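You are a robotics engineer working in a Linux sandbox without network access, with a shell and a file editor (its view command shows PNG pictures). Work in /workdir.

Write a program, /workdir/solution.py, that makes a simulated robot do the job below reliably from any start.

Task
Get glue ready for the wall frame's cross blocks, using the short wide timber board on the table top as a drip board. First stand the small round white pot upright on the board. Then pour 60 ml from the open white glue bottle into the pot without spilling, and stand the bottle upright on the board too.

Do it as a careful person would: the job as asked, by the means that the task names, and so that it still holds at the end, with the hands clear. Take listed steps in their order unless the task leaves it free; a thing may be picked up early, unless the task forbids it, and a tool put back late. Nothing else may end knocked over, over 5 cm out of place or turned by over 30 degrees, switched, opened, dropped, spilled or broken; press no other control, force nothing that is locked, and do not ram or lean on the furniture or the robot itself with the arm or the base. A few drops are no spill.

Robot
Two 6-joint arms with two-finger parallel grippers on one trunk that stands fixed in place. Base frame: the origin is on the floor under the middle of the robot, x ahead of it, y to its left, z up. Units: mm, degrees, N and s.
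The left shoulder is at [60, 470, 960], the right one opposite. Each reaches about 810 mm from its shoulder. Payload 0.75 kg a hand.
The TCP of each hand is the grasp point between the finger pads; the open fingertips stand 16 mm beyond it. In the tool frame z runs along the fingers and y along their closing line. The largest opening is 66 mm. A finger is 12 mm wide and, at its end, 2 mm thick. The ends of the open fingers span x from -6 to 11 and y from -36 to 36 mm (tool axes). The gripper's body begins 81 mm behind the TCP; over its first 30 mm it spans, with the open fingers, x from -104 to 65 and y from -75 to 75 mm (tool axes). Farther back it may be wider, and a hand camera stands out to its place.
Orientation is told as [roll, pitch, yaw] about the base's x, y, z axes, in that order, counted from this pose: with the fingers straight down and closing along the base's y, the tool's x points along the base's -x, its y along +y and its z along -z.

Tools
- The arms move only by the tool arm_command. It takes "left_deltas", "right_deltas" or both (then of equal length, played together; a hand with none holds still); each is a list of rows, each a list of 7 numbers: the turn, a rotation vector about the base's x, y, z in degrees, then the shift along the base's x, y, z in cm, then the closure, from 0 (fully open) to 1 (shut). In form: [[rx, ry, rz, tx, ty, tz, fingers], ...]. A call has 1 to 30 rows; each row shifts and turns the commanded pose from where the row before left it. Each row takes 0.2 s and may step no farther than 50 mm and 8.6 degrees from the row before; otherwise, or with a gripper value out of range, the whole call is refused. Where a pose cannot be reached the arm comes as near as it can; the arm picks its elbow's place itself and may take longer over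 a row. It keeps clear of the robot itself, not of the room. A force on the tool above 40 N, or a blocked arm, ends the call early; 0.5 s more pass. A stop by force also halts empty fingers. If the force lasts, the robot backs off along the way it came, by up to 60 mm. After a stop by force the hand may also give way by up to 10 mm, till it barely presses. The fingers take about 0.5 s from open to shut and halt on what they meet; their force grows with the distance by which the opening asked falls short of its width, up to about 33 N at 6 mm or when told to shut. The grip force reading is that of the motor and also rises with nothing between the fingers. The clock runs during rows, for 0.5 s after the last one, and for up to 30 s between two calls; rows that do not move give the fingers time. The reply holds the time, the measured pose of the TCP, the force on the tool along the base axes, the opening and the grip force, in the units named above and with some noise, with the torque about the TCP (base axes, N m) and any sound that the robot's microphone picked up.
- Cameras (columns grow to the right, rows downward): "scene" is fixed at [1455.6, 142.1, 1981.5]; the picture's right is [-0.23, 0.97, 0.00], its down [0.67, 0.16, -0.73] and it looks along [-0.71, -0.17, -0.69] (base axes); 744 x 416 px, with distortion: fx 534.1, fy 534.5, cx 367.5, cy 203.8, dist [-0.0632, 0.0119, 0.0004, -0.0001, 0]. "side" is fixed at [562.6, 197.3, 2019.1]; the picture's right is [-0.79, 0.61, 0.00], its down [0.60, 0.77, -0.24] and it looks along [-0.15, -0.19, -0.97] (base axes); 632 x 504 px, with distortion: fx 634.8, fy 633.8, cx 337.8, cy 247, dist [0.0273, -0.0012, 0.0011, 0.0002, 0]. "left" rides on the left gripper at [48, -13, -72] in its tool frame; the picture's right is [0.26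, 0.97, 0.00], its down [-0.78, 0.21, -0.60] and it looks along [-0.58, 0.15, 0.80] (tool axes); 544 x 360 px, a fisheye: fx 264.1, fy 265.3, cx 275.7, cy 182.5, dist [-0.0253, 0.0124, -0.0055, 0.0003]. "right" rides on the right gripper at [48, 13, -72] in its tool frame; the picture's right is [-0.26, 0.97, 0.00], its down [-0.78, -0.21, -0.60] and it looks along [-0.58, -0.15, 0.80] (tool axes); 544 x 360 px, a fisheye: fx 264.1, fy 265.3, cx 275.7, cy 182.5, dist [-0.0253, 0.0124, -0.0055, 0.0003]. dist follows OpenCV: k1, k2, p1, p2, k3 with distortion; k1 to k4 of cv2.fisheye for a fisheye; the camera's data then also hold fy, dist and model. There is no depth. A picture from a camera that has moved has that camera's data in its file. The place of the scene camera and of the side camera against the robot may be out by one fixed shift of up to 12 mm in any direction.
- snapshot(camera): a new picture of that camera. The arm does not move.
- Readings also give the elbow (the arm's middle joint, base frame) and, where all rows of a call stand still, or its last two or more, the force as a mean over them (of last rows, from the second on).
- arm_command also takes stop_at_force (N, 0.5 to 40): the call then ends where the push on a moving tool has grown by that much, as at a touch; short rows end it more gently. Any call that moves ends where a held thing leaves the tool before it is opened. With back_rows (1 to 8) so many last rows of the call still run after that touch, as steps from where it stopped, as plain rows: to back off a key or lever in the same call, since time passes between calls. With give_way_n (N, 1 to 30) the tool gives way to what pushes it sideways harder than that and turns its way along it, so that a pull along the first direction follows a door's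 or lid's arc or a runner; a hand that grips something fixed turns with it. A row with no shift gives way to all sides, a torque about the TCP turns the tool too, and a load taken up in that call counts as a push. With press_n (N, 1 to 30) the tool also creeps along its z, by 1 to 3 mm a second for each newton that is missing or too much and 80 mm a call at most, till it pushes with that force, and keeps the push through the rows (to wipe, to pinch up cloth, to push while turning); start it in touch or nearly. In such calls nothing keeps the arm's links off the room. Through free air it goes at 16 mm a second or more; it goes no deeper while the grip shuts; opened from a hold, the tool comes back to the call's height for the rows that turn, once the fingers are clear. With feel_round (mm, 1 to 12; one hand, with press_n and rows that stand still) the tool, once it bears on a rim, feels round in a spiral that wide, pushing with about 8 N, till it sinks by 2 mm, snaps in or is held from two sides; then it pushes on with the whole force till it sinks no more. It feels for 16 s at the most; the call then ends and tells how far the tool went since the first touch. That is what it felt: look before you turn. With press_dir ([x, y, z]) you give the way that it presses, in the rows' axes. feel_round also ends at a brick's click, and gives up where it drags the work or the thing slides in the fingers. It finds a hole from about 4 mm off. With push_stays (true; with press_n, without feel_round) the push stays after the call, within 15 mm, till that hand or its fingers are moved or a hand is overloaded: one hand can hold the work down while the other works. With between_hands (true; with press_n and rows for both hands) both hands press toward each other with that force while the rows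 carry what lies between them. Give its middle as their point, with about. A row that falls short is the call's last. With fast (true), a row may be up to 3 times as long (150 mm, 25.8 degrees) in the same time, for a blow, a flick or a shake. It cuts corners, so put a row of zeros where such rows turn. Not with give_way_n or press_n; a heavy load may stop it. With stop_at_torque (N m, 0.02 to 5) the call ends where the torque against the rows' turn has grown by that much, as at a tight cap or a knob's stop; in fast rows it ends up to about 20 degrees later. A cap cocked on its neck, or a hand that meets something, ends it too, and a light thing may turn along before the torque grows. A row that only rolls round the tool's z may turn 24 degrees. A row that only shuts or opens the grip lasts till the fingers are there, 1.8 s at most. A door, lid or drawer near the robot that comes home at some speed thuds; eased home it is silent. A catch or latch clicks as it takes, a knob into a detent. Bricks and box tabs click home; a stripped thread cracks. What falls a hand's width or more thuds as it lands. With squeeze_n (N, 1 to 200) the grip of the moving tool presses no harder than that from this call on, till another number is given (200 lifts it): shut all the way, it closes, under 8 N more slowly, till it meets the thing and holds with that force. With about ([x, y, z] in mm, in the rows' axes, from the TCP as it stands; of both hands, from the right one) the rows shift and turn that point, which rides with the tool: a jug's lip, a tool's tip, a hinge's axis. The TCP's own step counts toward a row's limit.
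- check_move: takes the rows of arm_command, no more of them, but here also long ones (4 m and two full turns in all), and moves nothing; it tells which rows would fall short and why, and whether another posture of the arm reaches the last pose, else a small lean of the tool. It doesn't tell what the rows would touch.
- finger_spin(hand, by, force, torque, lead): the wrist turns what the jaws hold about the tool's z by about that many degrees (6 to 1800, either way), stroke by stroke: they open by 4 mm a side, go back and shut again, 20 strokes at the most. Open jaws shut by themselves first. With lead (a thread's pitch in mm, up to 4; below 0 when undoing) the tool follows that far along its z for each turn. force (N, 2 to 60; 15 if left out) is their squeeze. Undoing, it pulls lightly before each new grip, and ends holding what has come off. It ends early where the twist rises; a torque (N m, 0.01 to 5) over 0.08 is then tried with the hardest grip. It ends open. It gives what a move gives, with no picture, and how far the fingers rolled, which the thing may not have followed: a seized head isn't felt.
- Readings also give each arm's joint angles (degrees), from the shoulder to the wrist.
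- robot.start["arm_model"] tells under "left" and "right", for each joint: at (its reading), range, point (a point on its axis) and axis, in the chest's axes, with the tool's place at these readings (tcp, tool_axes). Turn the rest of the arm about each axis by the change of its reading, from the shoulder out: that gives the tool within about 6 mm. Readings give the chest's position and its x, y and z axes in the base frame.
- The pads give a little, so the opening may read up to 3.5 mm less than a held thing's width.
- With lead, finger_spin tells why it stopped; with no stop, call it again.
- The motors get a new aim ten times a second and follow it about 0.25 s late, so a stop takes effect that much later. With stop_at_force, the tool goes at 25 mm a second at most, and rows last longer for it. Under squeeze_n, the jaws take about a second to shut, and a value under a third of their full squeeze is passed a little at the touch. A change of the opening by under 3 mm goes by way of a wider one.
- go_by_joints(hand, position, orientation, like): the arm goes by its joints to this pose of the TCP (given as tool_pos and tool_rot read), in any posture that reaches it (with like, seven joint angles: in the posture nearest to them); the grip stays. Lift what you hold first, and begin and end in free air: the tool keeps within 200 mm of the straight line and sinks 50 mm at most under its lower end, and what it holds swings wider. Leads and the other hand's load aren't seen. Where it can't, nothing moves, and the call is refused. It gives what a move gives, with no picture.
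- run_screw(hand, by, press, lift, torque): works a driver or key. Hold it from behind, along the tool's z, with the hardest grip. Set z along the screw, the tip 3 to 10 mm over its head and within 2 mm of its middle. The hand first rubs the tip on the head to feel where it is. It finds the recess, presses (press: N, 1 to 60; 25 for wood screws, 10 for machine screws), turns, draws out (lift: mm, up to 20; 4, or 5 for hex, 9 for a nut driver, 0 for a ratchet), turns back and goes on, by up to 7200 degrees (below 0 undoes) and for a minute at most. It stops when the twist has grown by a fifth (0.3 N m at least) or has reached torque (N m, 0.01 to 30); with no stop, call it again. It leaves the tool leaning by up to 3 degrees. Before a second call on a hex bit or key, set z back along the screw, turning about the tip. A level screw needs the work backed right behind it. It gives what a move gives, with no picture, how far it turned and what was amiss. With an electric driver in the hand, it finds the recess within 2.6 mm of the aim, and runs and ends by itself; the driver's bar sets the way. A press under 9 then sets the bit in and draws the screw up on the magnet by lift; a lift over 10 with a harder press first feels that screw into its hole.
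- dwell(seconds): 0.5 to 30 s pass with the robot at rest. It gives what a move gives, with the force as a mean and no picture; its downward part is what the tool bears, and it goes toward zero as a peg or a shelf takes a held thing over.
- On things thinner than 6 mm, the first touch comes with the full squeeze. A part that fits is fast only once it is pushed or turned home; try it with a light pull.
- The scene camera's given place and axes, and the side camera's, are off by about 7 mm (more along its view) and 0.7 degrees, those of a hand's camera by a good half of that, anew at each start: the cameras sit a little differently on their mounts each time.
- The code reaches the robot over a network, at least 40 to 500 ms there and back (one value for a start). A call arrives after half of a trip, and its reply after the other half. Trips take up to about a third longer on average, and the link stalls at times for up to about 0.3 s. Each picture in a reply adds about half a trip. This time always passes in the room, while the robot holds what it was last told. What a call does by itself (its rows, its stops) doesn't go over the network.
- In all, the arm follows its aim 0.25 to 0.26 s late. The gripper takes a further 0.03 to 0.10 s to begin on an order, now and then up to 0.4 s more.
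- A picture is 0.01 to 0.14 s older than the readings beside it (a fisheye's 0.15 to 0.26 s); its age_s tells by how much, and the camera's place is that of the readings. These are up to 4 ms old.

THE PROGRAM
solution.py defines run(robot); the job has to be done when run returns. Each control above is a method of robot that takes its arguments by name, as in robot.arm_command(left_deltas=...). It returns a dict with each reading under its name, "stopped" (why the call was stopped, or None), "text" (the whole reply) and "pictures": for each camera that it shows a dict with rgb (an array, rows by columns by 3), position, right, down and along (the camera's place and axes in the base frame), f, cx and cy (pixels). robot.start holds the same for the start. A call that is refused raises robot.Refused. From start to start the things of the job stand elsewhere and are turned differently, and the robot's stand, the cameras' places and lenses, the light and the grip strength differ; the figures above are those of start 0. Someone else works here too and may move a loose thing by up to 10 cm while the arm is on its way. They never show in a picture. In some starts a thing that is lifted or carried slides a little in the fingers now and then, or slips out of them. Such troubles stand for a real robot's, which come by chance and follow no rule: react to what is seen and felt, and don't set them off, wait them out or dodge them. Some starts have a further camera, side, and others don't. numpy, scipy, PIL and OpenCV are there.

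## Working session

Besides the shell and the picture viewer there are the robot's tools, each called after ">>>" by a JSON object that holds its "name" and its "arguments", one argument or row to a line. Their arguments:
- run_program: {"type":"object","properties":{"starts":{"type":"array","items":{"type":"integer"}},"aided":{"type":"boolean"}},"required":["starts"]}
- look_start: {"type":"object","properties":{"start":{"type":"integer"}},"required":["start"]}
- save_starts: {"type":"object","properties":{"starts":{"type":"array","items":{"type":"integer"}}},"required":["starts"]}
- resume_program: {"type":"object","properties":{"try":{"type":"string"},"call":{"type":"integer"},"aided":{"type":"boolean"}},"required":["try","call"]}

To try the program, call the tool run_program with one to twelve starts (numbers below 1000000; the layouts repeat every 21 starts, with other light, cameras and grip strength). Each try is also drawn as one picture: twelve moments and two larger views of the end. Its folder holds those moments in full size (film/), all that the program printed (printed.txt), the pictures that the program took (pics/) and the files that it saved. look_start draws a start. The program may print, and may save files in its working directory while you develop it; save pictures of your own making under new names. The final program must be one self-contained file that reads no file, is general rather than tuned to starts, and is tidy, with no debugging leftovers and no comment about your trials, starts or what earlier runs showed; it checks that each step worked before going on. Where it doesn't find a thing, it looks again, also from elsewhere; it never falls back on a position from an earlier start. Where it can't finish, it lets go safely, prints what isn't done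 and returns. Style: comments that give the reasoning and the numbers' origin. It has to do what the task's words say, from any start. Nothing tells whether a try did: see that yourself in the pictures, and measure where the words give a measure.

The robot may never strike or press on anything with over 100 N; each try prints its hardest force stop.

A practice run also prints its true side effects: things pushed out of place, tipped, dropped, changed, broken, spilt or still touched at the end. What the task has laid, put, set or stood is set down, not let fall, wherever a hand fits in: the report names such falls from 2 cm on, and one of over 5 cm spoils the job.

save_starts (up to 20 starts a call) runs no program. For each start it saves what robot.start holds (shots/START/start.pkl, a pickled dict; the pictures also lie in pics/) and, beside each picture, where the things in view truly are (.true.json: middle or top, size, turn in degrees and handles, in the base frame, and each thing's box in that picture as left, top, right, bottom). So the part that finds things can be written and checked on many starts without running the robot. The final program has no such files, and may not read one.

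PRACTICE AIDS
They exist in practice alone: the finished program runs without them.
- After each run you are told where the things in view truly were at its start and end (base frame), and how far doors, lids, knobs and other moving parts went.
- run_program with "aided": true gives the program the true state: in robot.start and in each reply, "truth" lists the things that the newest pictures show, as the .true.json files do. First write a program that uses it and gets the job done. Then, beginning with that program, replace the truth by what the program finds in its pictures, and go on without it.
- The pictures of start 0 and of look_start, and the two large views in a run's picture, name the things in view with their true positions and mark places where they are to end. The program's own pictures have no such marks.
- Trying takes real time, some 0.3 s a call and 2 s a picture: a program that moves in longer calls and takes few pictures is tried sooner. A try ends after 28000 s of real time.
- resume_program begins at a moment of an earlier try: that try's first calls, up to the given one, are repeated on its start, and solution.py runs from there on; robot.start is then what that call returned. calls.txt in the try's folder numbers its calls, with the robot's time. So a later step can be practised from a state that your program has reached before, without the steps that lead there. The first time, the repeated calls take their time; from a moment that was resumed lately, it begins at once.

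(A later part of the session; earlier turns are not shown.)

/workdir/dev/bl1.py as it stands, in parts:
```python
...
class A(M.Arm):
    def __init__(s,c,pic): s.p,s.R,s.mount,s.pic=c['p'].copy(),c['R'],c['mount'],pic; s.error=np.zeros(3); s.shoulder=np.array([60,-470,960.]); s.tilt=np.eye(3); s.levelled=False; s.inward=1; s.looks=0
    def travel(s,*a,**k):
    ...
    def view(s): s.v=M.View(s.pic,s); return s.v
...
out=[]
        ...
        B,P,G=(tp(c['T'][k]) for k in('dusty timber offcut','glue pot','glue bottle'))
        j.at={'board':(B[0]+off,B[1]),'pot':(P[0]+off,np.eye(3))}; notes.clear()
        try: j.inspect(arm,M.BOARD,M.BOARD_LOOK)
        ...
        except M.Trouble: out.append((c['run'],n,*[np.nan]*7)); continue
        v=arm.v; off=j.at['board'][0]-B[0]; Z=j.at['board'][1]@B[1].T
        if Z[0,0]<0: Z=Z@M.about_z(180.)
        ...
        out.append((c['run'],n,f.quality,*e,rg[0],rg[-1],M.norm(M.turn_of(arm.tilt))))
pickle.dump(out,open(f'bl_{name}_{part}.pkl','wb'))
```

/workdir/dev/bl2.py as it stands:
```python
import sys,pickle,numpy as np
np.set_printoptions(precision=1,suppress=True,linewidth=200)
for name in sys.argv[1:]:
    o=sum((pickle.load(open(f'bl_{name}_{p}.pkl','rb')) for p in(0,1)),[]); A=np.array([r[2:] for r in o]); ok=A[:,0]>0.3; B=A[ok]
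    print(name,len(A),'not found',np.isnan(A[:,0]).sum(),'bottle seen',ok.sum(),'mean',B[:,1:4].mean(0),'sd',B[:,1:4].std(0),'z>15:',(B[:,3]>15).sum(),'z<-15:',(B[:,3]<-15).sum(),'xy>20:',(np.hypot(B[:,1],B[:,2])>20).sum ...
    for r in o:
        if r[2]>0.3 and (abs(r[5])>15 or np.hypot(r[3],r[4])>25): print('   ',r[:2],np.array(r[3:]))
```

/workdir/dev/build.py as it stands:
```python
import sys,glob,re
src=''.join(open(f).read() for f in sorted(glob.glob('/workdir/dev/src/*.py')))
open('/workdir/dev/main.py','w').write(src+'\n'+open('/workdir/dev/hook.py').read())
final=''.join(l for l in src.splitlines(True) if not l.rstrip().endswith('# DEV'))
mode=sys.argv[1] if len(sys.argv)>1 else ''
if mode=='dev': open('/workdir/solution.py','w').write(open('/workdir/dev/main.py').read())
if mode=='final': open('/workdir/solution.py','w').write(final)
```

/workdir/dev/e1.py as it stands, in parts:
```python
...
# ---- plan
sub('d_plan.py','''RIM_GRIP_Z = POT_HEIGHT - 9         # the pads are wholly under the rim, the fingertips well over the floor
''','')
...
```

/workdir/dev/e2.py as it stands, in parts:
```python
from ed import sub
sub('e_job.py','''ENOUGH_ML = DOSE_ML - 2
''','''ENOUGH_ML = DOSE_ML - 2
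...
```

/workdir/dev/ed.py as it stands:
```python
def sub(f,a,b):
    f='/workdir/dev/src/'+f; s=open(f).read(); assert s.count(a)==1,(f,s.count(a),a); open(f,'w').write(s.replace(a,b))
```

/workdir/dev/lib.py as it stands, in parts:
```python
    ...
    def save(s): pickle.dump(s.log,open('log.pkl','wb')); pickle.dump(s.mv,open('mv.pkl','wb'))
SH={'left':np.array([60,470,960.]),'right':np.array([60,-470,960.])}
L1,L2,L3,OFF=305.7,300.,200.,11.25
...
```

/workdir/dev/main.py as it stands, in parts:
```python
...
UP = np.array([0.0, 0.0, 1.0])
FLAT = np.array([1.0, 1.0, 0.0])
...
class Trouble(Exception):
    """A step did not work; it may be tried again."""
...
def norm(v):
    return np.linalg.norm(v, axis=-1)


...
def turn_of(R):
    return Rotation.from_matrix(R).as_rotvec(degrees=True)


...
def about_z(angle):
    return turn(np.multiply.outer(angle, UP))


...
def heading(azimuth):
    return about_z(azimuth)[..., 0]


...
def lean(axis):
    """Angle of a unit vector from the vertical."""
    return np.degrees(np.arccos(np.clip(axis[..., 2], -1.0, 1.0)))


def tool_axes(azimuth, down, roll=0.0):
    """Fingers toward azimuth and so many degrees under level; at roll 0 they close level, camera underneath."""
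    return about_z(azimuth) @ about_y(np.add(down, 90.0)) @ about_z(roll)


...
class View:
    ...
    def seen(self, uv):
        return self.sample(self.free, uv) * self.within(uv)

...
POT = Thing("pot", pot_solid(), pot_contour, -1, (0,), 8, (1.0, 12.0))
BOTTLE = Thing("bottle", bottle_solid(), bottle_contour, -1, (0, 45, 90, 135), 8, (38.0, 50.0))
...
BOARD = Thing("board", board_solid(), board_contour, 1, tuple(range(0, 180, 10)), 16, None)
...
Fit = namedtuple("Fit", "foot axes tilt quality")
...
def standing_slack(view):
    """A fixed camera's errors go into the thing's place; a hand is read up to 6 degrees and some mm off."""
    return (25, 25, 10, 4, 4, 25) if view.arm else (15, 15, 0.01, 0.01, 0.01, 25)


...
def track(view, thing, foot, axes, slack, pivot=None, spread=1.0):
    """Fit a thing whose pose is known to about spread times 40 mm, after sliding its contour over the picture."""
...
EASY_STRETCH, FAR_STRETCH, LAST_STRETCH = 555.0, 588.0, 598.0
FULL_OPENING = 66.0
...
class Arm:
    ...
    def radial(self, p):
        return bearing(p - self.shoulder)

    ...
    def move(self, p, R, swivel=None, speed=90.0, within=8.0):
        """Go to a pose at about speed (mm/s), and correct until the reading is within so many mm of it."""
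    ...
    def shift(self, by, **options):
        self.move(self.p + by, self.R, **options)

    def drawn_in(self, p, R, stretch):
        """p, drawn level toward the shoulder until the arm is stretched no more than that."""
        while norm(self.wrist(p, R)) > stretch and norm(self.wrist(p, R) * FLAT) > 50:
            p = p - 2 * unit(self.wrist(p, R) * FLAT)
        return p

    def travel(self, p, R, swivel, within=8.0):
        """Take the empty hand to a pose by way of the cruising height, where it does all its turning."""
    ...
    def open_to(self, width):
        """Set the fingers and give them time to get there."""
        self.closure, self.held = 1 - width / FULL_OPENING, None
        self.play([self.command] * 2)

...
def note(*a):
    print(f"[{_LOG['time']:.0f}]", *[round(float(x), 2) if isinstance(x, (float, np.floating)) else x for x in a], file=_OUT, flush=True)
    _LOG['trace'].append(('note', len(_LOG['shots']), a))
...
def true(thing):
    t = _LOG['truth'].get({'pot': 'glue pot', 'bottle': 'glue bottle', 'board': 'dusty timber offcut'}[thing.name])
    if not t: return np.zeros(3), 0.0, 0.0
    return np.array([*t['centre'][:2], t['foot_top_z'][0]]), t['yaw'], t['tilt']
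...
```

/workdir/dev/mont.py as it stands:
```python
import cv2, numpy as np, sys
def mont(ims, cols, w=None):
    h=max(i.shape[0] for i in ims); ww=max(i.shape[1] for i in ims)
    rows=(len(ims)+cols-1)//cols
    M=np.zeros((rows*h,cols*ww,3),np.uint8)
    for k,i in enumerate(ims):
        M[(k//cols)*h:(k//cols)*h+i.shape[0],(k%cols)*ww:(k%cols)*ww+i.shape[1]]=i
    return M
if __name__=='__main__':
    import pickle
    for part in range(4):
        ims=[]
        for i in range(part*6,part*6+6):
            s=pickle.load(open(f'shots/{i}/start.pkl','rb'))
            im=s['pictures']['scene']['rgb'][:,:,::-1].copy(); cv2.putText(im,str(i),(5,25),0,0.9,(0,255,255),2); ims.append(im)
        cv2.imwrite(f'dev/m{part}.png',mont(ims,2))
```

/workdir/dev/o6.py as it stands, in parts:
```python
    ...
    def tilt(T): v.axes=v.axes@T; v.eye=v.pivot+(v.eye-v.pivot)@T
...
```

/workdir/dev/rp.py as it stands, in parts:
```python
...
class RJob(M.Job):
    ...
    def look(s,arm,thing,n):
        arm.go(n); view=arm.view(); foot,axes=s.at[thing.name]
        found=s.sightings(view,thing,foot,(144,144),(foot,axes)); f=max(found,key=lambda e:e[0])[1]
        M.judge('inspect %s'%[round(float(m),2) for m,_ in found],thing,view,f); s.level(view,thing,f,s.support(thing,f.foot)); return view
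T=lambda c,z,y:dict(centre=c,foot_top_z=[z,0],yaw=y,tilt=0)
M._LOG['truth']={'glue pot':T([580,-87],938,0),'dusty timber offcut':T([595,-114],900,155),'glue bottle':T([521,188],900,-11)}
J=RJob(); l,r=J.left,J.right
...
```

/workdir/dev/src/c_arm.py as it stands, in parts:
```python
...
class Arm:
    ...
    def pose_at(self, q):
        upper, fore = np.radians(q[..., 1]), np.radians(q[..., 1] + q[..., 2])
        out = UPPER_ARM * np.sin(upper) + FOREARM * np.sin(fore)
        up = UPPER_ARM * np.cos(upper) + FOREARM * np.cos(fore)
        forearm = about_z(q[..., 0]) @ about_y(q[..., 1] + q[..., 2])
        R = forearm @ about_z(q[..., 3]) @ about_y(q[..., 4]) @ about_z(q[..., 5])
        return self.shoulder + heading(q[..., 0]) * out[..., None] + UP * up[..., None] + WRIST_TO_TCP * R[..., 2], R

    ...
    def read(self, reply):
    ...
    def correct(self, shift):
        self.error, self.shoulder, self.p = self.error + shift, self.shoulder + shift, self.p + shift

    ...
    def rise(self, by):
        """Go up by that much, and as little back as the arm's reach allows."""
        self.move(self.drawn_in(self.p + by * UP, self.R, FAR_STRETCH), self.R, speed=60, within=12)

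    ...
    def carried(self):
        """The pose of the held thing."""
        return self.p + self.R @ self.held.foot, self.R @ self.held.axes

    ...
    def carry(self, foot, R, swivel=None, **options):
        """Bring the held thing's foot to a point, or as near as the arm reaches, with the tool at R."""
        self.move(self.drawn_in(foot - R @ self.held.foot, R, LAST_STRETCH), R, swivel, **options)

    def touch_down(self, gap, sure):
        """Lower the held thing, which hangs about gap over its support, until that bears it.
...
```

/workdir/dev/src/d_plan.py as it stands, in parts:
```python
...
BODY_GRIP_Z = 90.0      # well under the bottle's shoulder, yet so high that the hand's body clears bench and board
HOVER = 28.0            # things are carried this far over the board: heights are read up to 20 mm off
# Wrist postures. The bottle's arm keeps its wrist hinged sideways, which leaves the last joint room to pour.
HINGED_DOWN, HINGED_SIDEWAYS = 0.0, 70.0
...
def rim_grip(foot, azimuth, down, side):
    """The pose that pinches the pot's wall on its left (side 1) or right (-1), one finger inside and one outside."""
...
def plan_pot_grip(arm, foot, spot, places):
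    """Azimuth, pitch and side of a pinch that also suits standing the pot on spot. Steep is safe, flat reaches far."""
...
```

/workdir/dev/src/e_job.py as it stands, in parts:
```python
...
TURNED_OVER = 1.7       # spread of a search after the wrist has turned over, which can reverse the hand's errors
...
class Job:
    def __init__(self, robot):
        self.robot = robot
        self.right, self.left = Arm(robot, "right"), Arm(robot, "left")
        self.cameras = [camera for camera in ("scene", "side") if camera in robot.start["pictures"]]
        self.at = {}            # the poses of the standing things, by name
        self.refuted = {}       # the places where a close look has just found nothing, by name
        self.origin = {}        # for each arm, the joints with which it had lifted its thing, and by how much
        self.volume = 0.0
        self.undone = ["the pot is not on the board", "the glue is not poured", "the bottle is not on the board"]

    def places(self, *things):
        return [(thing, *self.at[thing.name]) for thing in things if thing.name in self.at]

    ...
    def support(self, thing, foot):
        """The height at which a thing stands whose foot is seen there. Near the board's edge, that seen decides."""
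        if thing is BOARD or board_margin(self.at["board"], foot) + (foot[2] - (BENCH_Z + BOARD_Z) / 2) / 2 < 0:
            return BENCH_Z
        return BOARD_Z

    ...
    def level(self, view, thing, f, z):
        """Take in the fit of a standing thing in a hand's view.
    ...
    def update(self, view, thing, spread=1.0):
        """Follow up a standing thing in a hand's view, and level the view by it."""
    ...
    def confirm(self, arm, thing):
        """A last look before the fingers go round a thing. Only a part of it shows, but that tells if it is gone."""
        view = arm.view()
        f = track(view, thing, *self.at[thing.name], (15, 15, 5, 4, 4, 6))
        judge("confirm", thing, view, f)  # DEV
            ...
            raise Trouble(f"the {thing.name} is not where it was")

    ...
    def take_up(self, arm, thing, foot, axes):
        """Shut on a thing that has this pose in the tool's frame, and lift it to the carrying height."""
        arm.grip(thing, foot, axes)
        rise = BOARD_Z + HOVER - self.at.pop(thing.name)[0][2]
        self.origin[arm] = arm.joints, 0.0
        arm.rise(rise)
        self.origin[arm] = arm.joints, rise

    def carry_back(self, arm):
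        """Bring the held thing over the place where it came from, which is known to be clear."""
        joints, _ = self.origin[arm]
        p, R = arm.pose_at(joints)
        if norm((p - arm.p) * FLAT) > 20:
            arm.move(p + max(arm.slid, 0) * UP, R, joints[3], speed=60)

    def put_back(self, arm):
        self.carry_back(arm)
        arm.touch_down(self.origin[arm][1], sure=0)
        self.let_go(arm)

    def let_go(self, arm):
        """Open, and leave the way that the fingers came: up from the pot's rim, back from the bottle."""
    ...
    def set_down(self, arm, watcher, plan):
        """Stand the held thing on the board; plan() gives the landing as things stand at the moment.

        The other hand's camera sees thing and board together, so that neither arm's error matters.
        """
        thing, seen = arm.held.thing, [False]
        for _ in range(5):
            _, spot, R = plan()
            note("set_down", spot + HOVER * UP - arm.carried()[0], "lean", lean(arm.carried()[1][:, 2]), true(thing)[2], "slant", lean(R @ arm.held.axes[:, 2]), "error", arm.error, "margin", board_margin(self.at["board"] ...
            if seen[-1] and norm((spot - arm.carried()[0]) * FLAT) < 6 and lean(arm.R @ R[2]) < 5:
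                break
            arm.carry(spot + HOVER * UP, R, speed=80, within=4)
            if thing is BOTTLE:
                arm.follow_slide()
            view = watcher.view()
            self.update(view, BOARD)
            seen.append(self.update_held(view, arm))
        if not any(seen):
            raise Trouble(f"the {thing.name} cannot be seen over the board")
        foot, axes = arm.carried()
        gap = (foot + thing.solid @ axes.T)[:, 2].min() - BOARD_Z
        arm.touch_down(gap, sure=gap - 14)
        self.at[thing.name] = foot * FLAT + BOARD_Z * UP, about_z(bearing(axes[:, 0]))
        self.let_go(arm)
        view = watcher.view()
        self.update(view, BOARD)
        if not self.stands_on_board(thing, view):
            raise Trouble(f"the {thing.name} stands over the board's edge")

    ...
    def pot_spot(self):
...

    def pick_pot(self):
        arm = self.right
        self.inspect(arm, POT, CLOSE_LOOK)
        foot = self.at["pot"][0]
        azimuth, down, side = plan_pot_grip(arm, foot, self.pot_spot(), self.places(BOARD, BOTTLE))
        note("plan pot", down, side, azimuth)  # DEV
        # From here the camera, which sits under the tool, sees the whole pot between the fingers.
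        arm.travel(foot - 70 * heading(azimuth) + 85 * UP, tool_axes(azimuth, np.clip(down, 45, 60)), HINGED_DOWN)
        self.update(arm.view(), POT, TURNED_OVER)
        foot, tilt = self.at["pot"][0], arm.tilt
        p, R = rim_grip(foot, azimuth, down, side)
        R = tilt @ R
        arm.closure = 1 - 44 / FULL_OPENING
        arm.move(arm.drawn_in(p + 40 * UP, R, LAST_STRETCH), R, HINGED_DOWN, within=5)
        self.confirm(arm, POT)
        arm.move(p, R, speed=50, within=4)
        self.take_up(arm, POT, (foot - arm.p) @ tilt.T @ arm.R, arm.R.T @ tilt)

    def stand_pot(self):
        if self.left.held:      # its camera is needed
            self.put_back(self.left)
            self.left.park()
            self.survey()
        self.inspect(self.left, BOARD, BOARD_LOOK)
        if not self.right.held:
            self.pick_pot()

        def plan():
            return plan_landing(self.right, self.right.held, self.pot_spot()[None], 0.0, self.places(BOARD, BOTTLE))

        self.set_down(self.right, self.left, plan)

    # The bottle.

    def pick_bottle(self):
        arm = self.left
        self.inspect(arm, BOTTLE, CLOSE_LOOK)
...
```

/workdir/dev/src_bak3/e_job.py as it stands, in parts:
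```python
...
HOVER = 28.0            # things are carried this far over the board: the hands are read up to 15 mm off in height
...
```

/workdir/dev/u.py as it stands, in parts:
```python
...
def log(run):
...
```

```bash
cd /workdir/dev && python3 - <<'E'
from ed import sub
sub('e_job.py','''        self.origin = {}        # for each arm, the joints with which it had lifted its thing, and by how much
''','''        self.origin = {}        # for each arm: its joints and its error as it had lifted its thing, and by how much
''')
sub('e_job.py','''        self.origin[arm] = arm.joints, 0.0
        arm.rise(rise)
        self.origin[arm] = arm.joints, rise
''','''        self.origin[arm] = arm.joints, arm.error, 0.0
        arm.rise(rise)
        self.origin[arm] = arm.joints, arm.error, rise
''')
sub('e_job.py','''        joints, _ = self.origin[arm]
        p, R = arm.pose_at(joints)
''','''        joints, error, _ = self.origin[arm]
        arm.correct(error - arm.error)      # a false correction since then must not outlast the attempt
        p, R = arm.pose_at(joints)
''')
sub('e_job.py','''arm.touch_down(self.origin[arm][1], sure=0)''','''arm.touch_down(self.origin[arm][2], sure=0)''')
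sub('e_job.py','''            if seen[-1] and norm((spot - arm.carried()[0]) * FLAT) < 6 and lean(arm.R @ R[2]) < 5:
                break
            arm.carry(spot + HOVER * UP, R, speed=80, within=4)
''','''            way = spot - arm.carried()[0]
            if seen[-1] and norm(way * FLAT) < 6 and lean(arm.R @ R[2]) < 5:
                break
            # It does not sink on a long way: if its height is misjudged, it would shove the board along.
            height = max(-way[2], HOVER) if norm(way * FLAT) > 40 else HOVER
            arm.carry(spot + height * UP, R, speed=80, within=4)
''')
E
python3 build.py; grep -n "self.error" src/c_arm.py
cat > bl3.py <<'E'
from u import *
import os
from scipy.spatial.transform import Rotation
cases=[]
for run in sorted(os.listdir('../runs')):
    if run<'045' or not os.path.exists(f'../runs/{run}/log.pkl'): continue
    L=log(run); mounts=[e[2][1] for e in L['trace'] if e[0]=='note' and e[2][0]=='mount']
    F=[e for e in L['trace'] if e[0]=='fit']
    hs=[e[1] for e in F if e[3]=='pot' and e[2].startswith('held')]
    ks=[e[1] for e in F if e[3]=='board' and e[2].startswith('inspect') and L['shots'][e[1]]['cam']=='left' and e[1]<hs[0]]
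    s,h=L['shots'][ks[-1]],L['shots'][hs[0]]; e=[e for e in F if e[1]==hs[0] and e[3]=='pot'][0]; f=M.Fit(*e[7])
    R=Rotation.from_euler('xyz',s['r']['left_tool_rot'],degrees=True).as_matrix()@M.FINGERS_DOWN
    cases.append(dict(run=run,pic=s['pic'],pic2=h['pic'],p=np.array(s['r']['left_tool_pos']),R=R,mount=mounts[1],T=h['truth'],axes=f.tilt@f.axes))
pickle.dump(cases,open('bll.pkl','wb')); print(len(cases))
E
python3 bl3.py
python3 - <<'E'
s=open('bl1.py').read()
s=s.replace("bl.pkl","bll.pkl").replace("[60,-470,960.]","[60,470,960.]").replace("s.inward=1","s.inward=-1").replace("f'bl_{name}_","f'bl_L{name}_")
s=s.replace("j.at={'board':(B[0]+off,B[1]),'pot':(P[0]+off,np.eye(3))}","j.at={'board':(B[0]+off,B[1])}")
a=s.index("        v=arm.v;"); b=s.index("pickle.dump(out")
s=s[:a]+'''        pic=dict(pic); pic['rgb']=cv2.imdecode(c['pic2']['rgb'],1); arm.pic=pic; v=arm.view()
        try: j.update(v,M.BOARD)
        except M.Trouble: out.append((c['run'],n,*[np.nan]*7)); continue
        Z=j.at['board'][1]@B[1].T
        if Z[0,0]<0: Z=Z@M.about_z(180.)
        at=lambda p:j.at['board'][0]+Z@(p-B[0])
        mid=at(np.array(c['T']['glue pot']['centre'])); ft=mid-22.5*c['axes'][:,2]
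        f=M.track(v,M.POT,ft,c['axes'],(12,12,12,5,5,8),mid)
        m=mid+f.tilt@(f.foot+22.5*f.axes[:,2]-mid); e=(m+0.02*(m-v.eye)-mid)@j.at['board'][1]
        out.append((c['run'],n,f.quality,*e,0,0,M.norm(M.turn_of(arm.tilt))))
'''+s[b:]
open('bl4.py','w').write(s)
E
for m in main_v10 main_v11; do (python3 bl4.py $m 0 & python3 bl4.py $m 1; wait); done; python3 bl2.py Lmain_v10 Lmain_v11
```

```text
30:        self.error, self.tilt = np.zeros(3), np.eye(3)
82:        self.p = reply[self.side + "_tool_pos"] + self.error
91:        self.error, self.shoulder, self.p = self.error + shift, self.shoulder + shift, self.p + shift
162:            reply = self.robot.go_by_joints(hand=self.side, position=(p - self.error).tolist(),
234:            self.correct(-self.error)
67
Lmain_v10 201 not found 0 bottle seen 201 mean [-2.1 -1.1 -2.1] sd [3.7 3.1 4. ] z>15: 0 z<-15: 0 xy>20: 0 ranged [0. 0. 0. 0. 0.]
Lmain_v11 201 not found 0 bottle seen 201 mean [-2.  -1.  -1.5] sd [3.9 3.  4.5] z>15: 0 z<-15: 0 xy>20: 0 ranged [0. 0. 0. 0. 0.]
```

```bash
cd /workdir/dev && python3 - <<'E'
s=open('rp.py').read()
s=s.replace("s.level(view,thing,f,s.support(thing,f.foot)); return view","s.level(view,thing,f,s.support(thing,f.foot))\n        if thing is M.BOARD: s.level(view,thing,M.track(view,thing,*s.at['board'],M.standing_slack(view)),900.)\n        return view")
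open('rp.py','w').write(s)
E
python3 rp.py | tail -8; python3 build.py dev
```

```text
ranged 38.676517446483906 0.4638416436809492
ranged 12.41692642361446 0.4588941723888967
right error [  3.8  34.3 -16.7] [ 9.5 -2.   0.1]
on board pot #-1 q 0.46309344066972624 err [24.3 -2.4 10.5] yaw  tilt [-0.6  0.9]
collar -8.0 -1.0 0.30712298
before [643.9   9.7 985.5] 9.885306961611908 -55.050833165103526
held 0,0 bottle #-1 q 0.43139304716056504 err [49.4 -9.7  6. ] yaw 0.6210018802892563 tilt [ 5. 11.]
after 0.43139304716056504 [636.   28.8 985.1] 3.5218283543675555 [ 19.2 -11.1  -0.3] [85.6  3.7  0.4]
```

>>> {"name": "run_program", "arguments": {
  "starts": [400,401,402,403,404,405,406,407,408,409,410,411],
  "aided": true
}}

```text
start 400: the program ran to its end; ended at 305 s after 197 calls; force stops 0; side effects: none; picture: runs/058_start400/film.png
truly, at the start (base frame, mm): glue pot middle [628.0, -324.0, 923.0], turned 37.0 degrees; dusty timber offcut middle [568.0, -49.0, 919.0], turned -20.0 degrees; glue bottle middle [527.0, 220.0, 984.0], turned -114.0 degrees
truly, at the end (base frame, mm): glue pot middle [589.0, -58.0, 961.0], turned 50.0 degrees; dusty timber offcut middle [568.0, -49.0, 919.0], turned -20.0 degrees; glue bottle middle [483.0, -39.0, 1022.0], turned -47.0 degrees
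truly, parts that move: clamp screw turns from 0 (shut) to 5400 (open) degrees: 0 at the start, 0 to 0 on the way, 0 at the end; clamp pad slides from 0 (shut) to 60 (open) mm: 0 at the start, 0 to 0 on the way, 0 at the end
Trouble: the pot is not where it was.
Done: pot and bottle stand on the board, with 60 ml of glue in the pot.

start 401: the program ran to its end; ended at 295 s after 183 calls; force stops 0; side effects: none; picture: runs/058_start401/film.png
truly, at the start (base frame, mm): glue pot middle [588.0, -177.0, 923.0], turned -85.0 degrees; dusty timber offcut middle [527.0, 65.0, 919.0], turned 98.0 degrees; glue bottle middle [593.0, 402.0, 984.0], turned -72.0 degrees
truly, at the end (base frame, mm): glue pot middle [532.0, 23.0, 961.0], turned -95.0 degrees; dusty timber offcut middle [527.0, 65.0, 919.0], turned 98.0 degrees; glue bottle middle [506.0, 132.0, 1022.0], turned -19.0 degrees
truly, parts that move: clamp screw turns from 0 (shut) to 5400 (open) degrees: 0 at the start, 0 to 0 on the way, 0 at the end; clamp pad slides from 0 (shut) to 60 (open) mm: 0 at the start, 0 to 0 on the way, 0 at the end
Trouble: the pot is not where it was.
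Done: pot and bottle stand on the board, with 59 ml of glue in the pot.

start 402: the program ran to its end; ended at 388 s after 241 calls; force stops 0; side effects: none; picture: runs/058_start402/film.png
truly, at the start (base frame, mm): glue pot middle [535.0, -322.0, 923.0], turned -22.0 degrees; dusty timber offcut middle [556.0, -82.0, 919.0], turned 1.0 degrees; glue bottle middle [591.0, 192.0, 984.0], turned -28.0 degrees
truly, at the end (base frame, mm): glue pot middle [492.0, -76.0, 961.0], turned 26.0 degrees; dusty timber offcut middle [556.0, -82.0, 919.0], turned 1.0 degrees; glue bottle middle [581.0, -59.0, 1022.0], turned -63.0 degrees
truly, parts that move: clamp screw turns from 0 (shut) to 5400 (open) degrees: 0 at the start, 0 to 0 on the way, 0 at the end; clamp pad slides from 0 (shut) to 60 (open) mm: 0 at the start, 0 to 0 on the way, 0 at the end
Trouble: the pot is not where it was.
Trouble: the bottle has slid in the fingers.
Done: pot and bottle stand on the board, with 60 ml of glue in the pot.

start 403: the program ran to its end; ended at 305 s after 191 calls; force stops 0; side effects: none; picture: runs/058_start403/film.png
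truly, at the start (base frame, mm): glue pot middle [595.0, -335.0, 923.0], turned -48.0 degrees; dusty timber offcut middle [595.0, 101.0, 919.0], turned -163.0 degrees; glue bottle middle [615.0, 271.0, 984.0], turned -170.0 degrees
truly, at the end (base frame, mm): glue pot middle [525.0, 66.0, 961.0], turned 4.0 degrees; dusty timber offcut middle [595.0, 101.0, 919.0], turned -163.0 degrees; glue bottle middle [634.0, 117.0, 1022.0], turned 171.0 degrees
truly, parts that move: clamp screw turns from 0 (shut) to 5400 (open) degrees: 0 at the start, 0 to 0 on the way, 0 at the end; clamp pad slides from 0 (shut) to 60 (open) mm: 0 at the start, 0 to 0 on the way, 0 at the end
Trouble: the pot is not where it was.
Done: pot and bottle stand on the board, with 61 ml of glue in the pot.

start 404: the program ran to its end; ended at 478 s after 159 calls; force stops 0; side effects: none; picture: runs/058_start404/film.png
truly, at the start (base frame, mm): glue pot middle [693.0, -114.0, 923.0], turned -175.0 degrees; dusty timber offcut middle [540.0, 72.0, 919.0], turned -90.0 degrees; glue bottle middle [571.0, 257.0, 984.0], turned -83.0 degrees
truly, at the end (base frame, mm): glue pot middle [726.0, -40.0, 923.0], turned -176.0 degrees; dusty timber offcut middle [540.0, 72.0, 919.0], turned -90.0 degrees; glue bottle middle [571.0, 257.0, 984.0], turned -83.0 degrees
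truly, parts that move: clamp screw turns from 0 (shut) to 5400 (open) degrees: 0 at the start, 0 to 0 on the way, 0 at the end
Trouble: the pot is not where it was.
Trouble: the right arm cannot reach the place.
Trouble: the right arm cannot reach the place.
Trouble: the right arm cannot reach the place.
Trouble: the right arm cannot reach the place.
Trouble: the right arm cannot reach the place.
Trouble: the right arm cannot reach the place.
Trouble: the right arm cannot reach the place.
Trouble: the right arm cannot reach the place.
Trouble: the right arm cannot reach the place.
Trouble: the right arm cannot reach the place.
Not done: the pot is not on the board; the glue is not poured; the bottle is not on the board.

start 405: the program ran to its end; ended at 291 s after 171 calls; force stops 0; side effects: none; picture: runs/058_start405/film.png
truly, at the start (base frame, mm): glue pot middle [536.0, -396.0, 923.0], turned 151.0 degrees; dusty timber offcut middle [463.0, -222.0, 919.0], turned 3.0 degrees; glue bottle middle [523.0, 10.0, 984.0], turned 130.0 degrees
truly, at the end (base frame, mm): glue pot middle [381.0, -178.0, 961.0], turned -177.0 degrees; dusty timber offcut middle [463.0, -222.0, 919.0], turned 3.0 degrees; glue bottle middle [472.0, -201.0, 1022.0], turned 111.0 degrees
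truly, parts that move: clamp screw turns from 0 (shut) to 5400 (open) degrees: 0 at the start, 0 to 0 on the way, 0 at the end; clamp pad slides from 0 (shut) to 60 (open) mm: 0 at the start, 0 to 0 on the way, 0 at the end
Trouble: the pot is not where it was.
Done: pot and bottle stand on the board, with 59 ml of glue in the pot.

start 406: the program ran to its end; ended at 276 s after 189 calls; force stops 2, the hardest at 40 N; side effects: none; picture: runs/058_start406/film.png
truly, at the start (base frame, mm): glue pot middle [510.0, -261.0, 923.0], turned 148.0 degrees; dusty timber offcut middle [568.0, -67.0, 919.0], turned -155.0 degrees; glue bottle middle [584.0, 279.0, 984.0], turned -62.0 degrees
truly, at the end (base frame, mm): glue pot middle [511.0, -88.0, 961.0], turned 157.0 degrees; dusty timber offcut middle [568.0, -67.0, 919.0], turned -155.0 degrees; glue bottle middle [607.0, -34.0, 1022.0], turned -44.0 degrees
truly, parts that move: clamp screw turns from 0 (shut) to 5400 (open) degrees: 0 at the start, 0 to 0 on the way, 0 at the end; clamp pad slides from 0 (shut) to 60 (open) mm: 0 at the start, 0 to 0 on the way, 0 at the end
Done: pot and bottle stand on the board, with 60 ml of glue in the pot.

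start 407: the program ran to its end; ended at 213 s after 160 calls; force stops 0; side effects: none; picture: runs/058_start407/film.png
truly, at the start (base frame, mm): glue pot middle [624.0, -229.0, 923.0], turned -114.0 degrees; dusty timber offcut middle [540.0, -19.0, 919.0], turned -90.0 degrees; glue bottle middle [579.0, 229.0, 984.0], turned 81.0 degrees
truly, at the end (base frame, mm): glue pot middle [541.0, -52.0, 961.0], turned -101.0 degrees; dusty timber offcut middle [540.0, -19.0, 919.0], turned -90.0 degrees; glue bottle middle [529.0, 53.0, 1022.0], turned 153.0 degrees
truly, parts that move: clamp screw turns from 0 (shut) to 5400 (open) degrees: 0 at the start, 0 to 0 on the way, 0 at the end; clamp pad slides from 0 (shut) to 60 (open) mm: 0 at the start, 0 to 0 on the way, 0 at the end
Done: pot and bottle stand on the board, with 59 ml of glue in the pot.

start 408: the program ran to its end; ended at 242 s after 153 calls; force stops 0; side effects: none; picture: runs/058_start408/film.png
truly, at the start (base frame, mm): glue pot middle [670.0, -285.0, 923.0], turned -16.0 degrees; dusty timber offcut middle [670.0, -62.0, 919.0], turned 21.0 degrees; glue bottle middle [617.0, 288.0, 984.0], turned -153.0 degrees
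truly, at the end (base frame, mm): glue pot middle [567.0, -44.0, 961.0], turned -19.0 degrees; dusty timber offcut middle [670.0, -62.0, 919.0], turned 21.0 degrees; glue bottle middle [666.0, -43.0, 1022.0], turned 133.0 degrees
truly, parts that move: clamp screw turns from 0 (shut) to 5400 (open) degrees: 0 at the start, 0 to 0 on the way, 0 at the end; clamp pad slides from 0 (shut) to 60 (open) mm: 0 at the start, 0 to 0 on the way, 0 at the end
Done: pot and bottle stand on the board, with 59 ml of glue in the pot.

start 409: the program ran to its end; ended at 250 s after 183 calls; force stops 0; side effects: none; picture: runs/058_start409/film.png
truly, at the start (base frame, mm): glue pot middle [599.0, -259.0, 923.0], turned -3.0 degrees; dusty timber offcut middle [645.0, 58.0, 919.0], turned -169.0 degrees; glue bottle middle [590.0, 232.0, 984.0], turned 28.0 degrees
truly, at the end (base frame, mm): glue pot middle [565.0, 27.0, 961.0], turned -9.0 degrees; dusty timber offcut middle [645.0, 58.0, 919.0], turned -169.0 degrees; glue bottle middle [665.0, 74.0, 1022.0], turned -45.0 degrees
truly, parts that move: clamp screw turns from 0 (shut) to 5400 (open) degrees: 0 at the start, 0 to 0 on the way, 0 at the end; clamp pad slides from 0 (shut) to 60 (open) mm: 0 at the start, 0 to 0 on the way, 0 at the end
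Done: pot and bottle stand on the board, with 62 ml of glue in the pot.

start 410: the program ran to its end; ended at 233 s after 164 calls; force stops 0; side effects: none; picture: runs/058_start410/film.png
truly, at the start (base frame, mm): glue pot middle [639.0, -244.0, 923.0], turned -89.0 degrees; dusty timber offcut middle [537.0, 76.0, 919.0], turned 89.0 degrees; glue bottle middle [521.0, 363.0, 984.0], turned -38.0 degrees
truly, at the end (base frame, mm): glue pot middle [536.0, 21.0, 961.0], turned -91.0 degrees; dusty timber offcut middle [537.0, 76.0, 919.0], turned 89.0 degrees; glue bottle middle [543.0, 141.0, 1022.0], turned -18.0 degrees
truly, parts that move: clamp screw turns from 0 (shut) to 5400 (open) degrees: 0 at the start, 0 to 0 on the way, 0 at the end; clamp pad slides from 0 (shut) to 60 (open) mm: 0 at the start, 0 to 0 on the way, 0 at the end
Done: pot and bottle stand on the board, with 59 ml of glue in the pot.

start 411: the program ran to its end; ended at 250 s after 152 calls; force stops 0; side effects: none; picture: runs/058_start411/film.png
truly, at the start (base frame, mm): glue pot middle [580.0, -164.0, 923.0], turned -70.0 degrees; dusty timber offcut middle [509.0, 163.0, 919.0], turned -95.0 degrees; glue bottle middle [673.0, 341.0, 984.0], turned 117.0 degrees
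truly, at the end (base frame, mm): glue pot middle [490.0, 97.0, 961.0], turned -11.0 degrees; dusty timber offcut middle [509.0, 163.0, 919.0], turned -95.0 degrees; glue bottle middle [506.0, 211.0, 1022.0], turned 167.0 degrees
truly, parts that move: clamp screw turns from 0 (shut) to 5400 (open) degrees: 0 at the start, 0 to 0 on the way, 0 at the end; clamp pad slides from 0 (shut) to 60 (open) mm: 0 at the start, 0 to 0 on the way, 0 at the end
Done: pot and bottle stand on the board, with 59 ml of glue in the pot.
```

```bash
cd /workdir/dev && cmp -s main.py ../solution.py && echo "solution.py is the dev build"; cp -r src src_bak11; cut -c1-170 ../runs/058_start404/notes.txt | sed -n 1,48p
```

```text
solution.py is the dev build
[0] mount [-4. -2.  8.] 0.87
[0] mount [3. 0. 0.] 0.97
[0] located board [-1.3 -0.2  0. ] [0.39, 0.29]
[0] located pot [-5.8  3.1  0. ] [0.43]
[0] located bottle [2.4 2.4 0. ] [0.23, 0.23, 0.16, 0.18, 0.31]
[12] inspect [0.56, 0.56, 0.56, 0.56] board #6 q 0.48 err [17.3 19.3  6. ] yaw 3.65 tilt [-5.  -0.8]
[12] aim [ 27.7 -15.2  11.8]
[14] inspect [0.51, 0.51, 0.51, 0.51, 0.51] board #7 q 0.43 err [-2.6 -0.9  1.6] yaw 2.75 tilt [ 1.6 -0.3]
[14] aim [-5.4 -4.  -3.9]
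[26] inspect [0.58, 0.57] pot #8 q 0.44 err [ 0.4 -3.   2.9] yaw  tilt [ 1.3 -0.5]
[26] aim [11.   6.6 -2.4]
[26] plan pot 45 1 49.14
[39] update pot #9 q 0.43 err [ -6.6 -24.7   3. ] yaw  tilt [ 1.1 -1.2]
[42] confirm pot #10 q 0.44 err [-15.2 -20.    0.6] yaw  tilt [0.1 0.6]
[42] TROUBLE the pot is not where it was
[59] located board [-2.8  1.1  0. ] [0.16, 0.43, 0.43]
[59] located pot [-5.7  2.6  0. ] [0.46]
[59] located bottle [0.2 2.4 0. ] [0.35, 0.35, 0.29, 0.17, 0.51, 0.51]
[71] inspect [0.6, 0.6, 0.6, 0.6] board #13 q 0.49 err [12.3 13.8  6.2] yaw 2.4 tilt [-3.5 -1. ]
[71] aim [ 29.9 -20.6  11.6]
[73] inspect [0.54, 0.54, 0.54, 0.53] board #14 q 0.44 err [-0.9  4.5  1.9] yaw 2.84 tilt [ 0.  -0.4]
[73] aim [  5.  -10.   -3.1]
[84] inspect [0.57, 0.57] pot #15 q 0.43 err [-0.6 -0.1  3.9] yaw  tilt [ 0.9 -0.7]
[84] aim [1.3 5.1 3.7]
[84] plan pot 30 -1 17.87
[92] TROUBLE the right arm cannot reach the place
[102] located board [-2.3  1.3  0. ] [0.19, 0.44, 0.44, 0.14]
[102] located pot [-5.7  2.6  0. ] [0.7, 0.69]
[102] located bottle [2.5 2.8 0. ] [0.34, 0.34, 0.34, 0.34, 0.17, 0.51, 0.51]
[114] inspect [0.59, 0.59, 0.59] board #18 q 0.48 err [15.6 13.1  5.2] yaw 3.05 tilt [-4.9 -0.4]
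[114] aim [ 35.  -16.2  15.9]
[116] inspect [0.54, 0.54, 0.54, 0.54] board #19 q 0.45 err [-2.3  6.4  0.8] yaw 2.76 tilt [ 1.  -0.6]
[116] aim [  0.3 -14.   -7. ]
[126] inspect [0.57, 0.57] pot #20 q 0.43 err [-0.2  0.1  3.9] yaw  tilt [ 1.1 -0.7]
[126] aim [8.2 2.2 2.9]
[126] plan pot 30 -1 17.87
[134] TROUBLE the right arm cannot reach the place
[144] located board [-2.5  1.2  0. ] [0.17, 0.43, 0.43]
[144] located pot [-5.7  2.7  0. ] [0.69, 0.68]
[144] located bottle [1.4 2.6 0. ] [0.33, 0.33, 0.33, 0.3, 0.18, 0.51, 0.51]
[155] inspect [0.56, 0.56, 0.56] board #23 q 0.46 err [15.  13.3  5.4] yaw 2.89 tilt [-4.5 -0.5]
[155] aim [ 33.8 -13.7  14.3]
[157] inspect [0.52, 0.51, 0.51, 0.51] board #24 q 0.43 err [-1.3  5.   1.9] yaw 2.95 tilt [ 0.9 -0.5]
[157] aim [  2.9 -10.2  -5.8]
[167] inspect [0.58, 0.58] pot #25 q 0.43 err [-0.9 -0.5  3.3] yaw  tilt [ 1.2 -0.8]
[167] aim [2.7 5.8 2.4]
[167] plan pot 30 -1 17.86
[175] TROUBLE the right arm cannot reach the place
```

```bash
cd /workdir/dev && cat > moved.py <<'E'
from u import *
import os
for run in sorted(os.listdir('../runs')):
    if not os.path.exists(f'../runs/{run}/log.pkl'): continue
    try: L=log(run)
    except Exception: continue
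    if not isinstance(L,dict) or 'shots' not in L: continue
    for name in ('glue pot','glue bottle','dusty timber offcut'):
        last=None
        for s in L['shots']:
            t=s.get('truth',{}).get(name)
            if not t: continue
            if t['foot_top_z'][0]>901: break
            c=np.array(t['centre'][:2])
            if last is not None and np.linalg.norm(c-last)>25:
                print(run,name[5:8],last,'->',c,'moved %.0f'%np.linalg.norm(c-last),'right %.0f left %.0f'%(np.linalg.norm(c-[60,-470]),np.linalg.norm(c-[60,470])),'t %.0f'%s['r']['time'])
            last=c
E
python3 moved.py
```

```text
018_start1 pot [ 628. -324.] -> [ 601. -252.] moved 77 right 583 left 902 t 37
018_start2 pot [ 588. -177.] -> [ 527. -175.] moved 61 right 552 left 796 t 34
020_start15 pot [ 523. -407.] -> [ 587. -418.] moved 65 right 530 left 1033 t 39
020_start6 pot [ 536. -396.] -> [ 504. -362.] moved 47 right 457 left 943 t 39
022_start15 pot [ 523. -407.] -> [ 621. -395.] moved 99 right 566 left 1031 t 50
022_start15  ti [ 595. -114.] -> [ 567. -106.] moved 29 right 624 left 767 t 326
023_start10 pot [ 599. -259.] -> [ 616. -313.] moved 57 right 578 left 960 t 45
026_start10 pot [ 599. -259.] -> [ 610. -327.] moved 69 right 568 left 968 t 46
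027_start47 pot [ 693. -114.] -> [ 736. -161.] moved 64 right 743 left 925 t 42
027_start47 pot [ 736. -161.] -> [ 754. -181.] moved 27 right 752 left 952 t 45
028_start42 pot [ 571. -217.] -> [ 636. -215.] moved 65 right 630 left 895 t 38
028_start51 pot [ 670. -285.] -> [ 724. -262.] moved 59 right 696 left 988 t 36
028_start54 pot [ 580. -164.] -> [ 553. -222.] moved 64 right 552 left 850 t 37
028_start54 pot [ 553. -222.] -> [ 538. -255.] moved 36 right 524 left 868 t 55
030_start60 pot [ 519. -379.] -> [ 538. -454.] moved 77 right 478 left 1040 t 39
044_start51 pot [ 670. -285.] -> [ 614. -265.] moved 59 right 591 left 920 t 34
045_start205 pot [ 502. -164.] -> [ 561. -238.] moved 95 right 552 left 867 t 38
045_start206 pot [ 651. -305.] -> [ 590. -333.] moved 67 right 547 left 962 t 37
045_start208 pot [ 618. -230.] -> [ 584. -320.] moved 96 right 545 left 948 t 35
046_start213 pot [ 535. -322.] -> [ 602. -336.] moved 68 right 558 left 971 t 32
046_start222 pot [ 580. -164.] -> [613. -98.] moved 74 right 666 left 793 t 35
046_start223 pot [ 503. -254.] -> [ 537. -306.] moved 62 right 504 left 911 t 34
047_start235 pot [ 595. -335.] -> [ 600. -391.] moved 56 right 546 left 1016 t 36
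048_start240 pot [ 670. -285.] -> [ 740. -268.] moved 72 right 709 left 1004 t 41
048_start243 pot [ 580. -164.] -> [ 615. -140.] moved 42 right 646 left 825 t 37
049_start252 pot [ 571. -217.] -> [ 561. -287.] moved 71 right 533 left 908 t 37
049_start253 pot [ 629. -318.] -> [ 633. -271.] moved 47 right 607 left 937 t 36
049_start256 pot [ 595. -335.] -> [ 584. -276.] moved 60 right 559 left 912 t 37
049_start257 pot [ 693. -114.] -> [ 642. -155.] moved 65 right 662 left 854 t 35
051_start262 pot [ 599. -259.] -> [ 637. -307.] moved 61 right 600 left 968 t 37
051_start262 pot [ 637. -307.] -> [ 654. -329.] moved 28 right 611 left 996 t 40
057_start309 pot [ 523. -407.] -> [ 551. -450.] moved 51 right 491 left 1043 t 37
058_start400 pot [ 628. -324.] -> [ 685. -364.] moved 70 right 634 left 1042 t 38
058_start401 pot [ 588. -177.] -> [ 572. -237.] moved 62 right 563 left 873 t 36
058_start402 pot [ 535. -322.] -> [ 525. -373.] moved 52 right 475 left 963 t 40
058_start403 pot [ 595. -335.] -> [ 671. -304.] moved 82 right 633 left 986 t 37
058_start404 pot [ 693. -114.] -> [718. -58.] moved 61 right 776 left 844 t 39
058_start405 pot [ 536. -396.] -> [ 596. -410.] moved 62 right 539 left 1030 t 34
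058_start405 pot [ 596. -410.] -> [ 629. -417.] moved 34 right 571 left 1054 t 38
```

```bash
cd /workdir/dev && python3 - <<'E'
from ed import sub
sub('e_job.py','''        foot = self.at["pot"][0]
        azimuth, down, side = plan_pot_grip(arm, foot, self.pot_spot(), self.places(BOARD, BOTTLE))
        note("plan pot", down, side, azimuth)  # DEV
        # From here the camera, which sits under the tool, sees the whole pot between the fingers.
        arm.travel(foot - 70 * heading(azimuth) + 85 * UP, tool_axes(azimuth, np.clip(down, 45, 60)), HINGED_DOWN)
        self.update(arm.view(), POT, TURNED_OVER)
        foot, tilt = self.at["pot"][0], arm.tilt
        p, R = rim_grip(foot, azimuth, down, side)
        R = tilt @ R
        arm.closure = 1 - 44 / FULL_OPENING
        arm.move(arm.drawn_in(p + 40 * UP, R, LAST_STRETCH), R, HINGED_DOWN, within=5)
        self.confirm(arm, POT)
        arm.move(p, R, speed=50, within=4)
        self.take_up(arm, POT, (foot - arm.p) @ tilt.T @ arm.R, arm.R.T @ tilt)
''','''        foot = self.at["pot"][0]
        foot = foot - max(norm((foot - arm.shoulder) * FLAT) - PINCH_REACH, 0) * heading(arm.radial(foot))
        azimuth, down, side = plan_pot_grip(arm, foot, self.pot_spot(), self.places(BOARD, BOTTLE))
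        note("plan pot", down, side, azimuth)  # DEV
        # From here the camera, which sits under the tool, sees the whole pot between the fingers.
        arm.travel(foot - 70 * heading(azimuth) + 85 * UP, tool_axes(azimuth, np.clip(down, 45, 60)), HINGED_DOWN)
        self.update(arm.view(), POT, TURNED_OVER)
        foot, tilt = self.at["pot"][0], arm.tilt
        p, R = rim_grip(foot, azimuth, down, side)
        R = tilt @ R
        short = norm(p - arm.drawn_in(p, R, LAST_STRETCH))
        note("short", short, arm.error, norm((true(POT)[0] - arm.shoulder + arm.error) * FLAT))  # DEV
        arm.closure = 0.0 if short else 1 - 44 / FULL_OPENING
        arm.move(arm.drawn_in(p + 40 * UP, R, LAST_STRETCH), R, HINGED_DOWN, within=5)
        self.confirm(arm, POT)
        if short:
            self.draw_pot_nearer(p, R, short)
            raise Trouble("the pot stood too far off to be lifted")
        arm.move(p, R, speed=50, within=4)
        self.take_up(arm, POT, (foot - arm.p) @ tilt.T @ arm.R, arm.R.T @ tilt)

    def draw_pot_nearer(self, p, R, short):
        """Pinch the wall as near to a pose as the arm reaches. That is too unsure for a lift, but slides the pot."""
        arm = self.right
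        if short > 44:      # the fingers would dip in by less than the 4 mm that their height is known to
            raise Trouble("the pot is out of reach")
        # The inner finger's lower edge rises by 1 in 2.6 toward the hand. It just clears the near rim at 20 mm short.
        arm.move(arm.drawn_in(p, R, LAST_STRETCH) + max(short - 20, 0) / 2.6 * UP, R, speed=50, within=4)
        arm.open_to(0)
        note("drawing", arm.width, arm.p, true(POT))  # DEV
        arm.shift(-35 * heading(arm.radial(p)), speed=50)
        self.let_go(arm)
''')
sub('d_plan.py','''HOVER = 28.0 ''','''PINCH_REACH = 755.0     # from the shoulder to the middle of the farthest pot that the flattest pinch gets with ease
HOVER = 28.0 ''')
E
python3 build.py dev; sed -n 18,30p ../runs/058_start404/calls.txt
```

```text
18 41.5 s arm_command
19 42.5 s arm_command
20 42.5 s snapshot
21 48.6 s arm_command
22 49.7 s arm_command
23 50.9 s arm_command
24 52.6 s arm_command
25 54.9 s arm_command
26 59.3 s arm_command
27 59.3 s snapshot
28 59.4 s snapshot
29 70.7 s arm_command
30 70.8 s snapshot
```

```bash
cd /workdir/dev; wc -l src/*; diff -r src src_bak11; ls /workdir/runs | tail -5
```

```text
  108 src/a_head.py
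  382 src/b_vision.py
  335 src/c_arm.py
  186 src/d_plan.py
  510 src/e_job.py
 1521 total
diff -r src/d_plan.py src_bak11/d_plan.py
7d6
< PINCH_REACH = 755.0     # from the shoulder to the middle of the farthest pot that the flattest pinch gets with ease
diff -r src/e_job.py src_bak11/e_job.py
276d275
<         foot = foot - max(norm((foot - arm.shoulder) * FLAT) - PINCH_REACH, 0) * heading(arm.radial(foot))
285,287c284
<         short = norm(p - arm.drawn_in(p, R, LAST_STRETCH))
<         note("short", short, arm.error, norm((true(POT)[0] - arm.shoulder + arm.error) * FLAT))  # DEV
<         arm.closure = 0.0 if short else 1 - 44 / FULL_OPENING
---
>         arm.closure = 1 - 44 / FULL_OPENING
290,292d286
<         if short:
<             self.draw_pot_nearer(p, R, short)
<             raise Trouble("the pot stood too far off to be lifted")
295,306d288
< 
<     def draw_pot_nearer(self, p, R, short):
<         """Pinch the wall as near to a pose as the arm reaches. That is too unsure for a lift, but slides the pot."""
<         arm = self.right
<         if short > 44:      # the fingers would dip in by less than the 4 mm that their height is known to
<             raise Trouble("the pot is out of reach")
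<         # The inner finger's lower edge rises by 1 in 2.6 toward the hand. It just clears the near rim at 20 mm short.
<         arm.move(arm.drawn_in(p, R, LAST_STRETCH) + max(short - 20, 0) / 2.6 * UP, R, speed=50, within=4)
<         arm.open_to(0)
<         note("drawing", arm.width, arm.p, true(POT))  # DEV
<         arm.shift(-35 * heading(arm.radial(p)), speed=50)
<         self.let_go(arm)
058_start407
058_start408
058_start409
058_start410
058_start411
```

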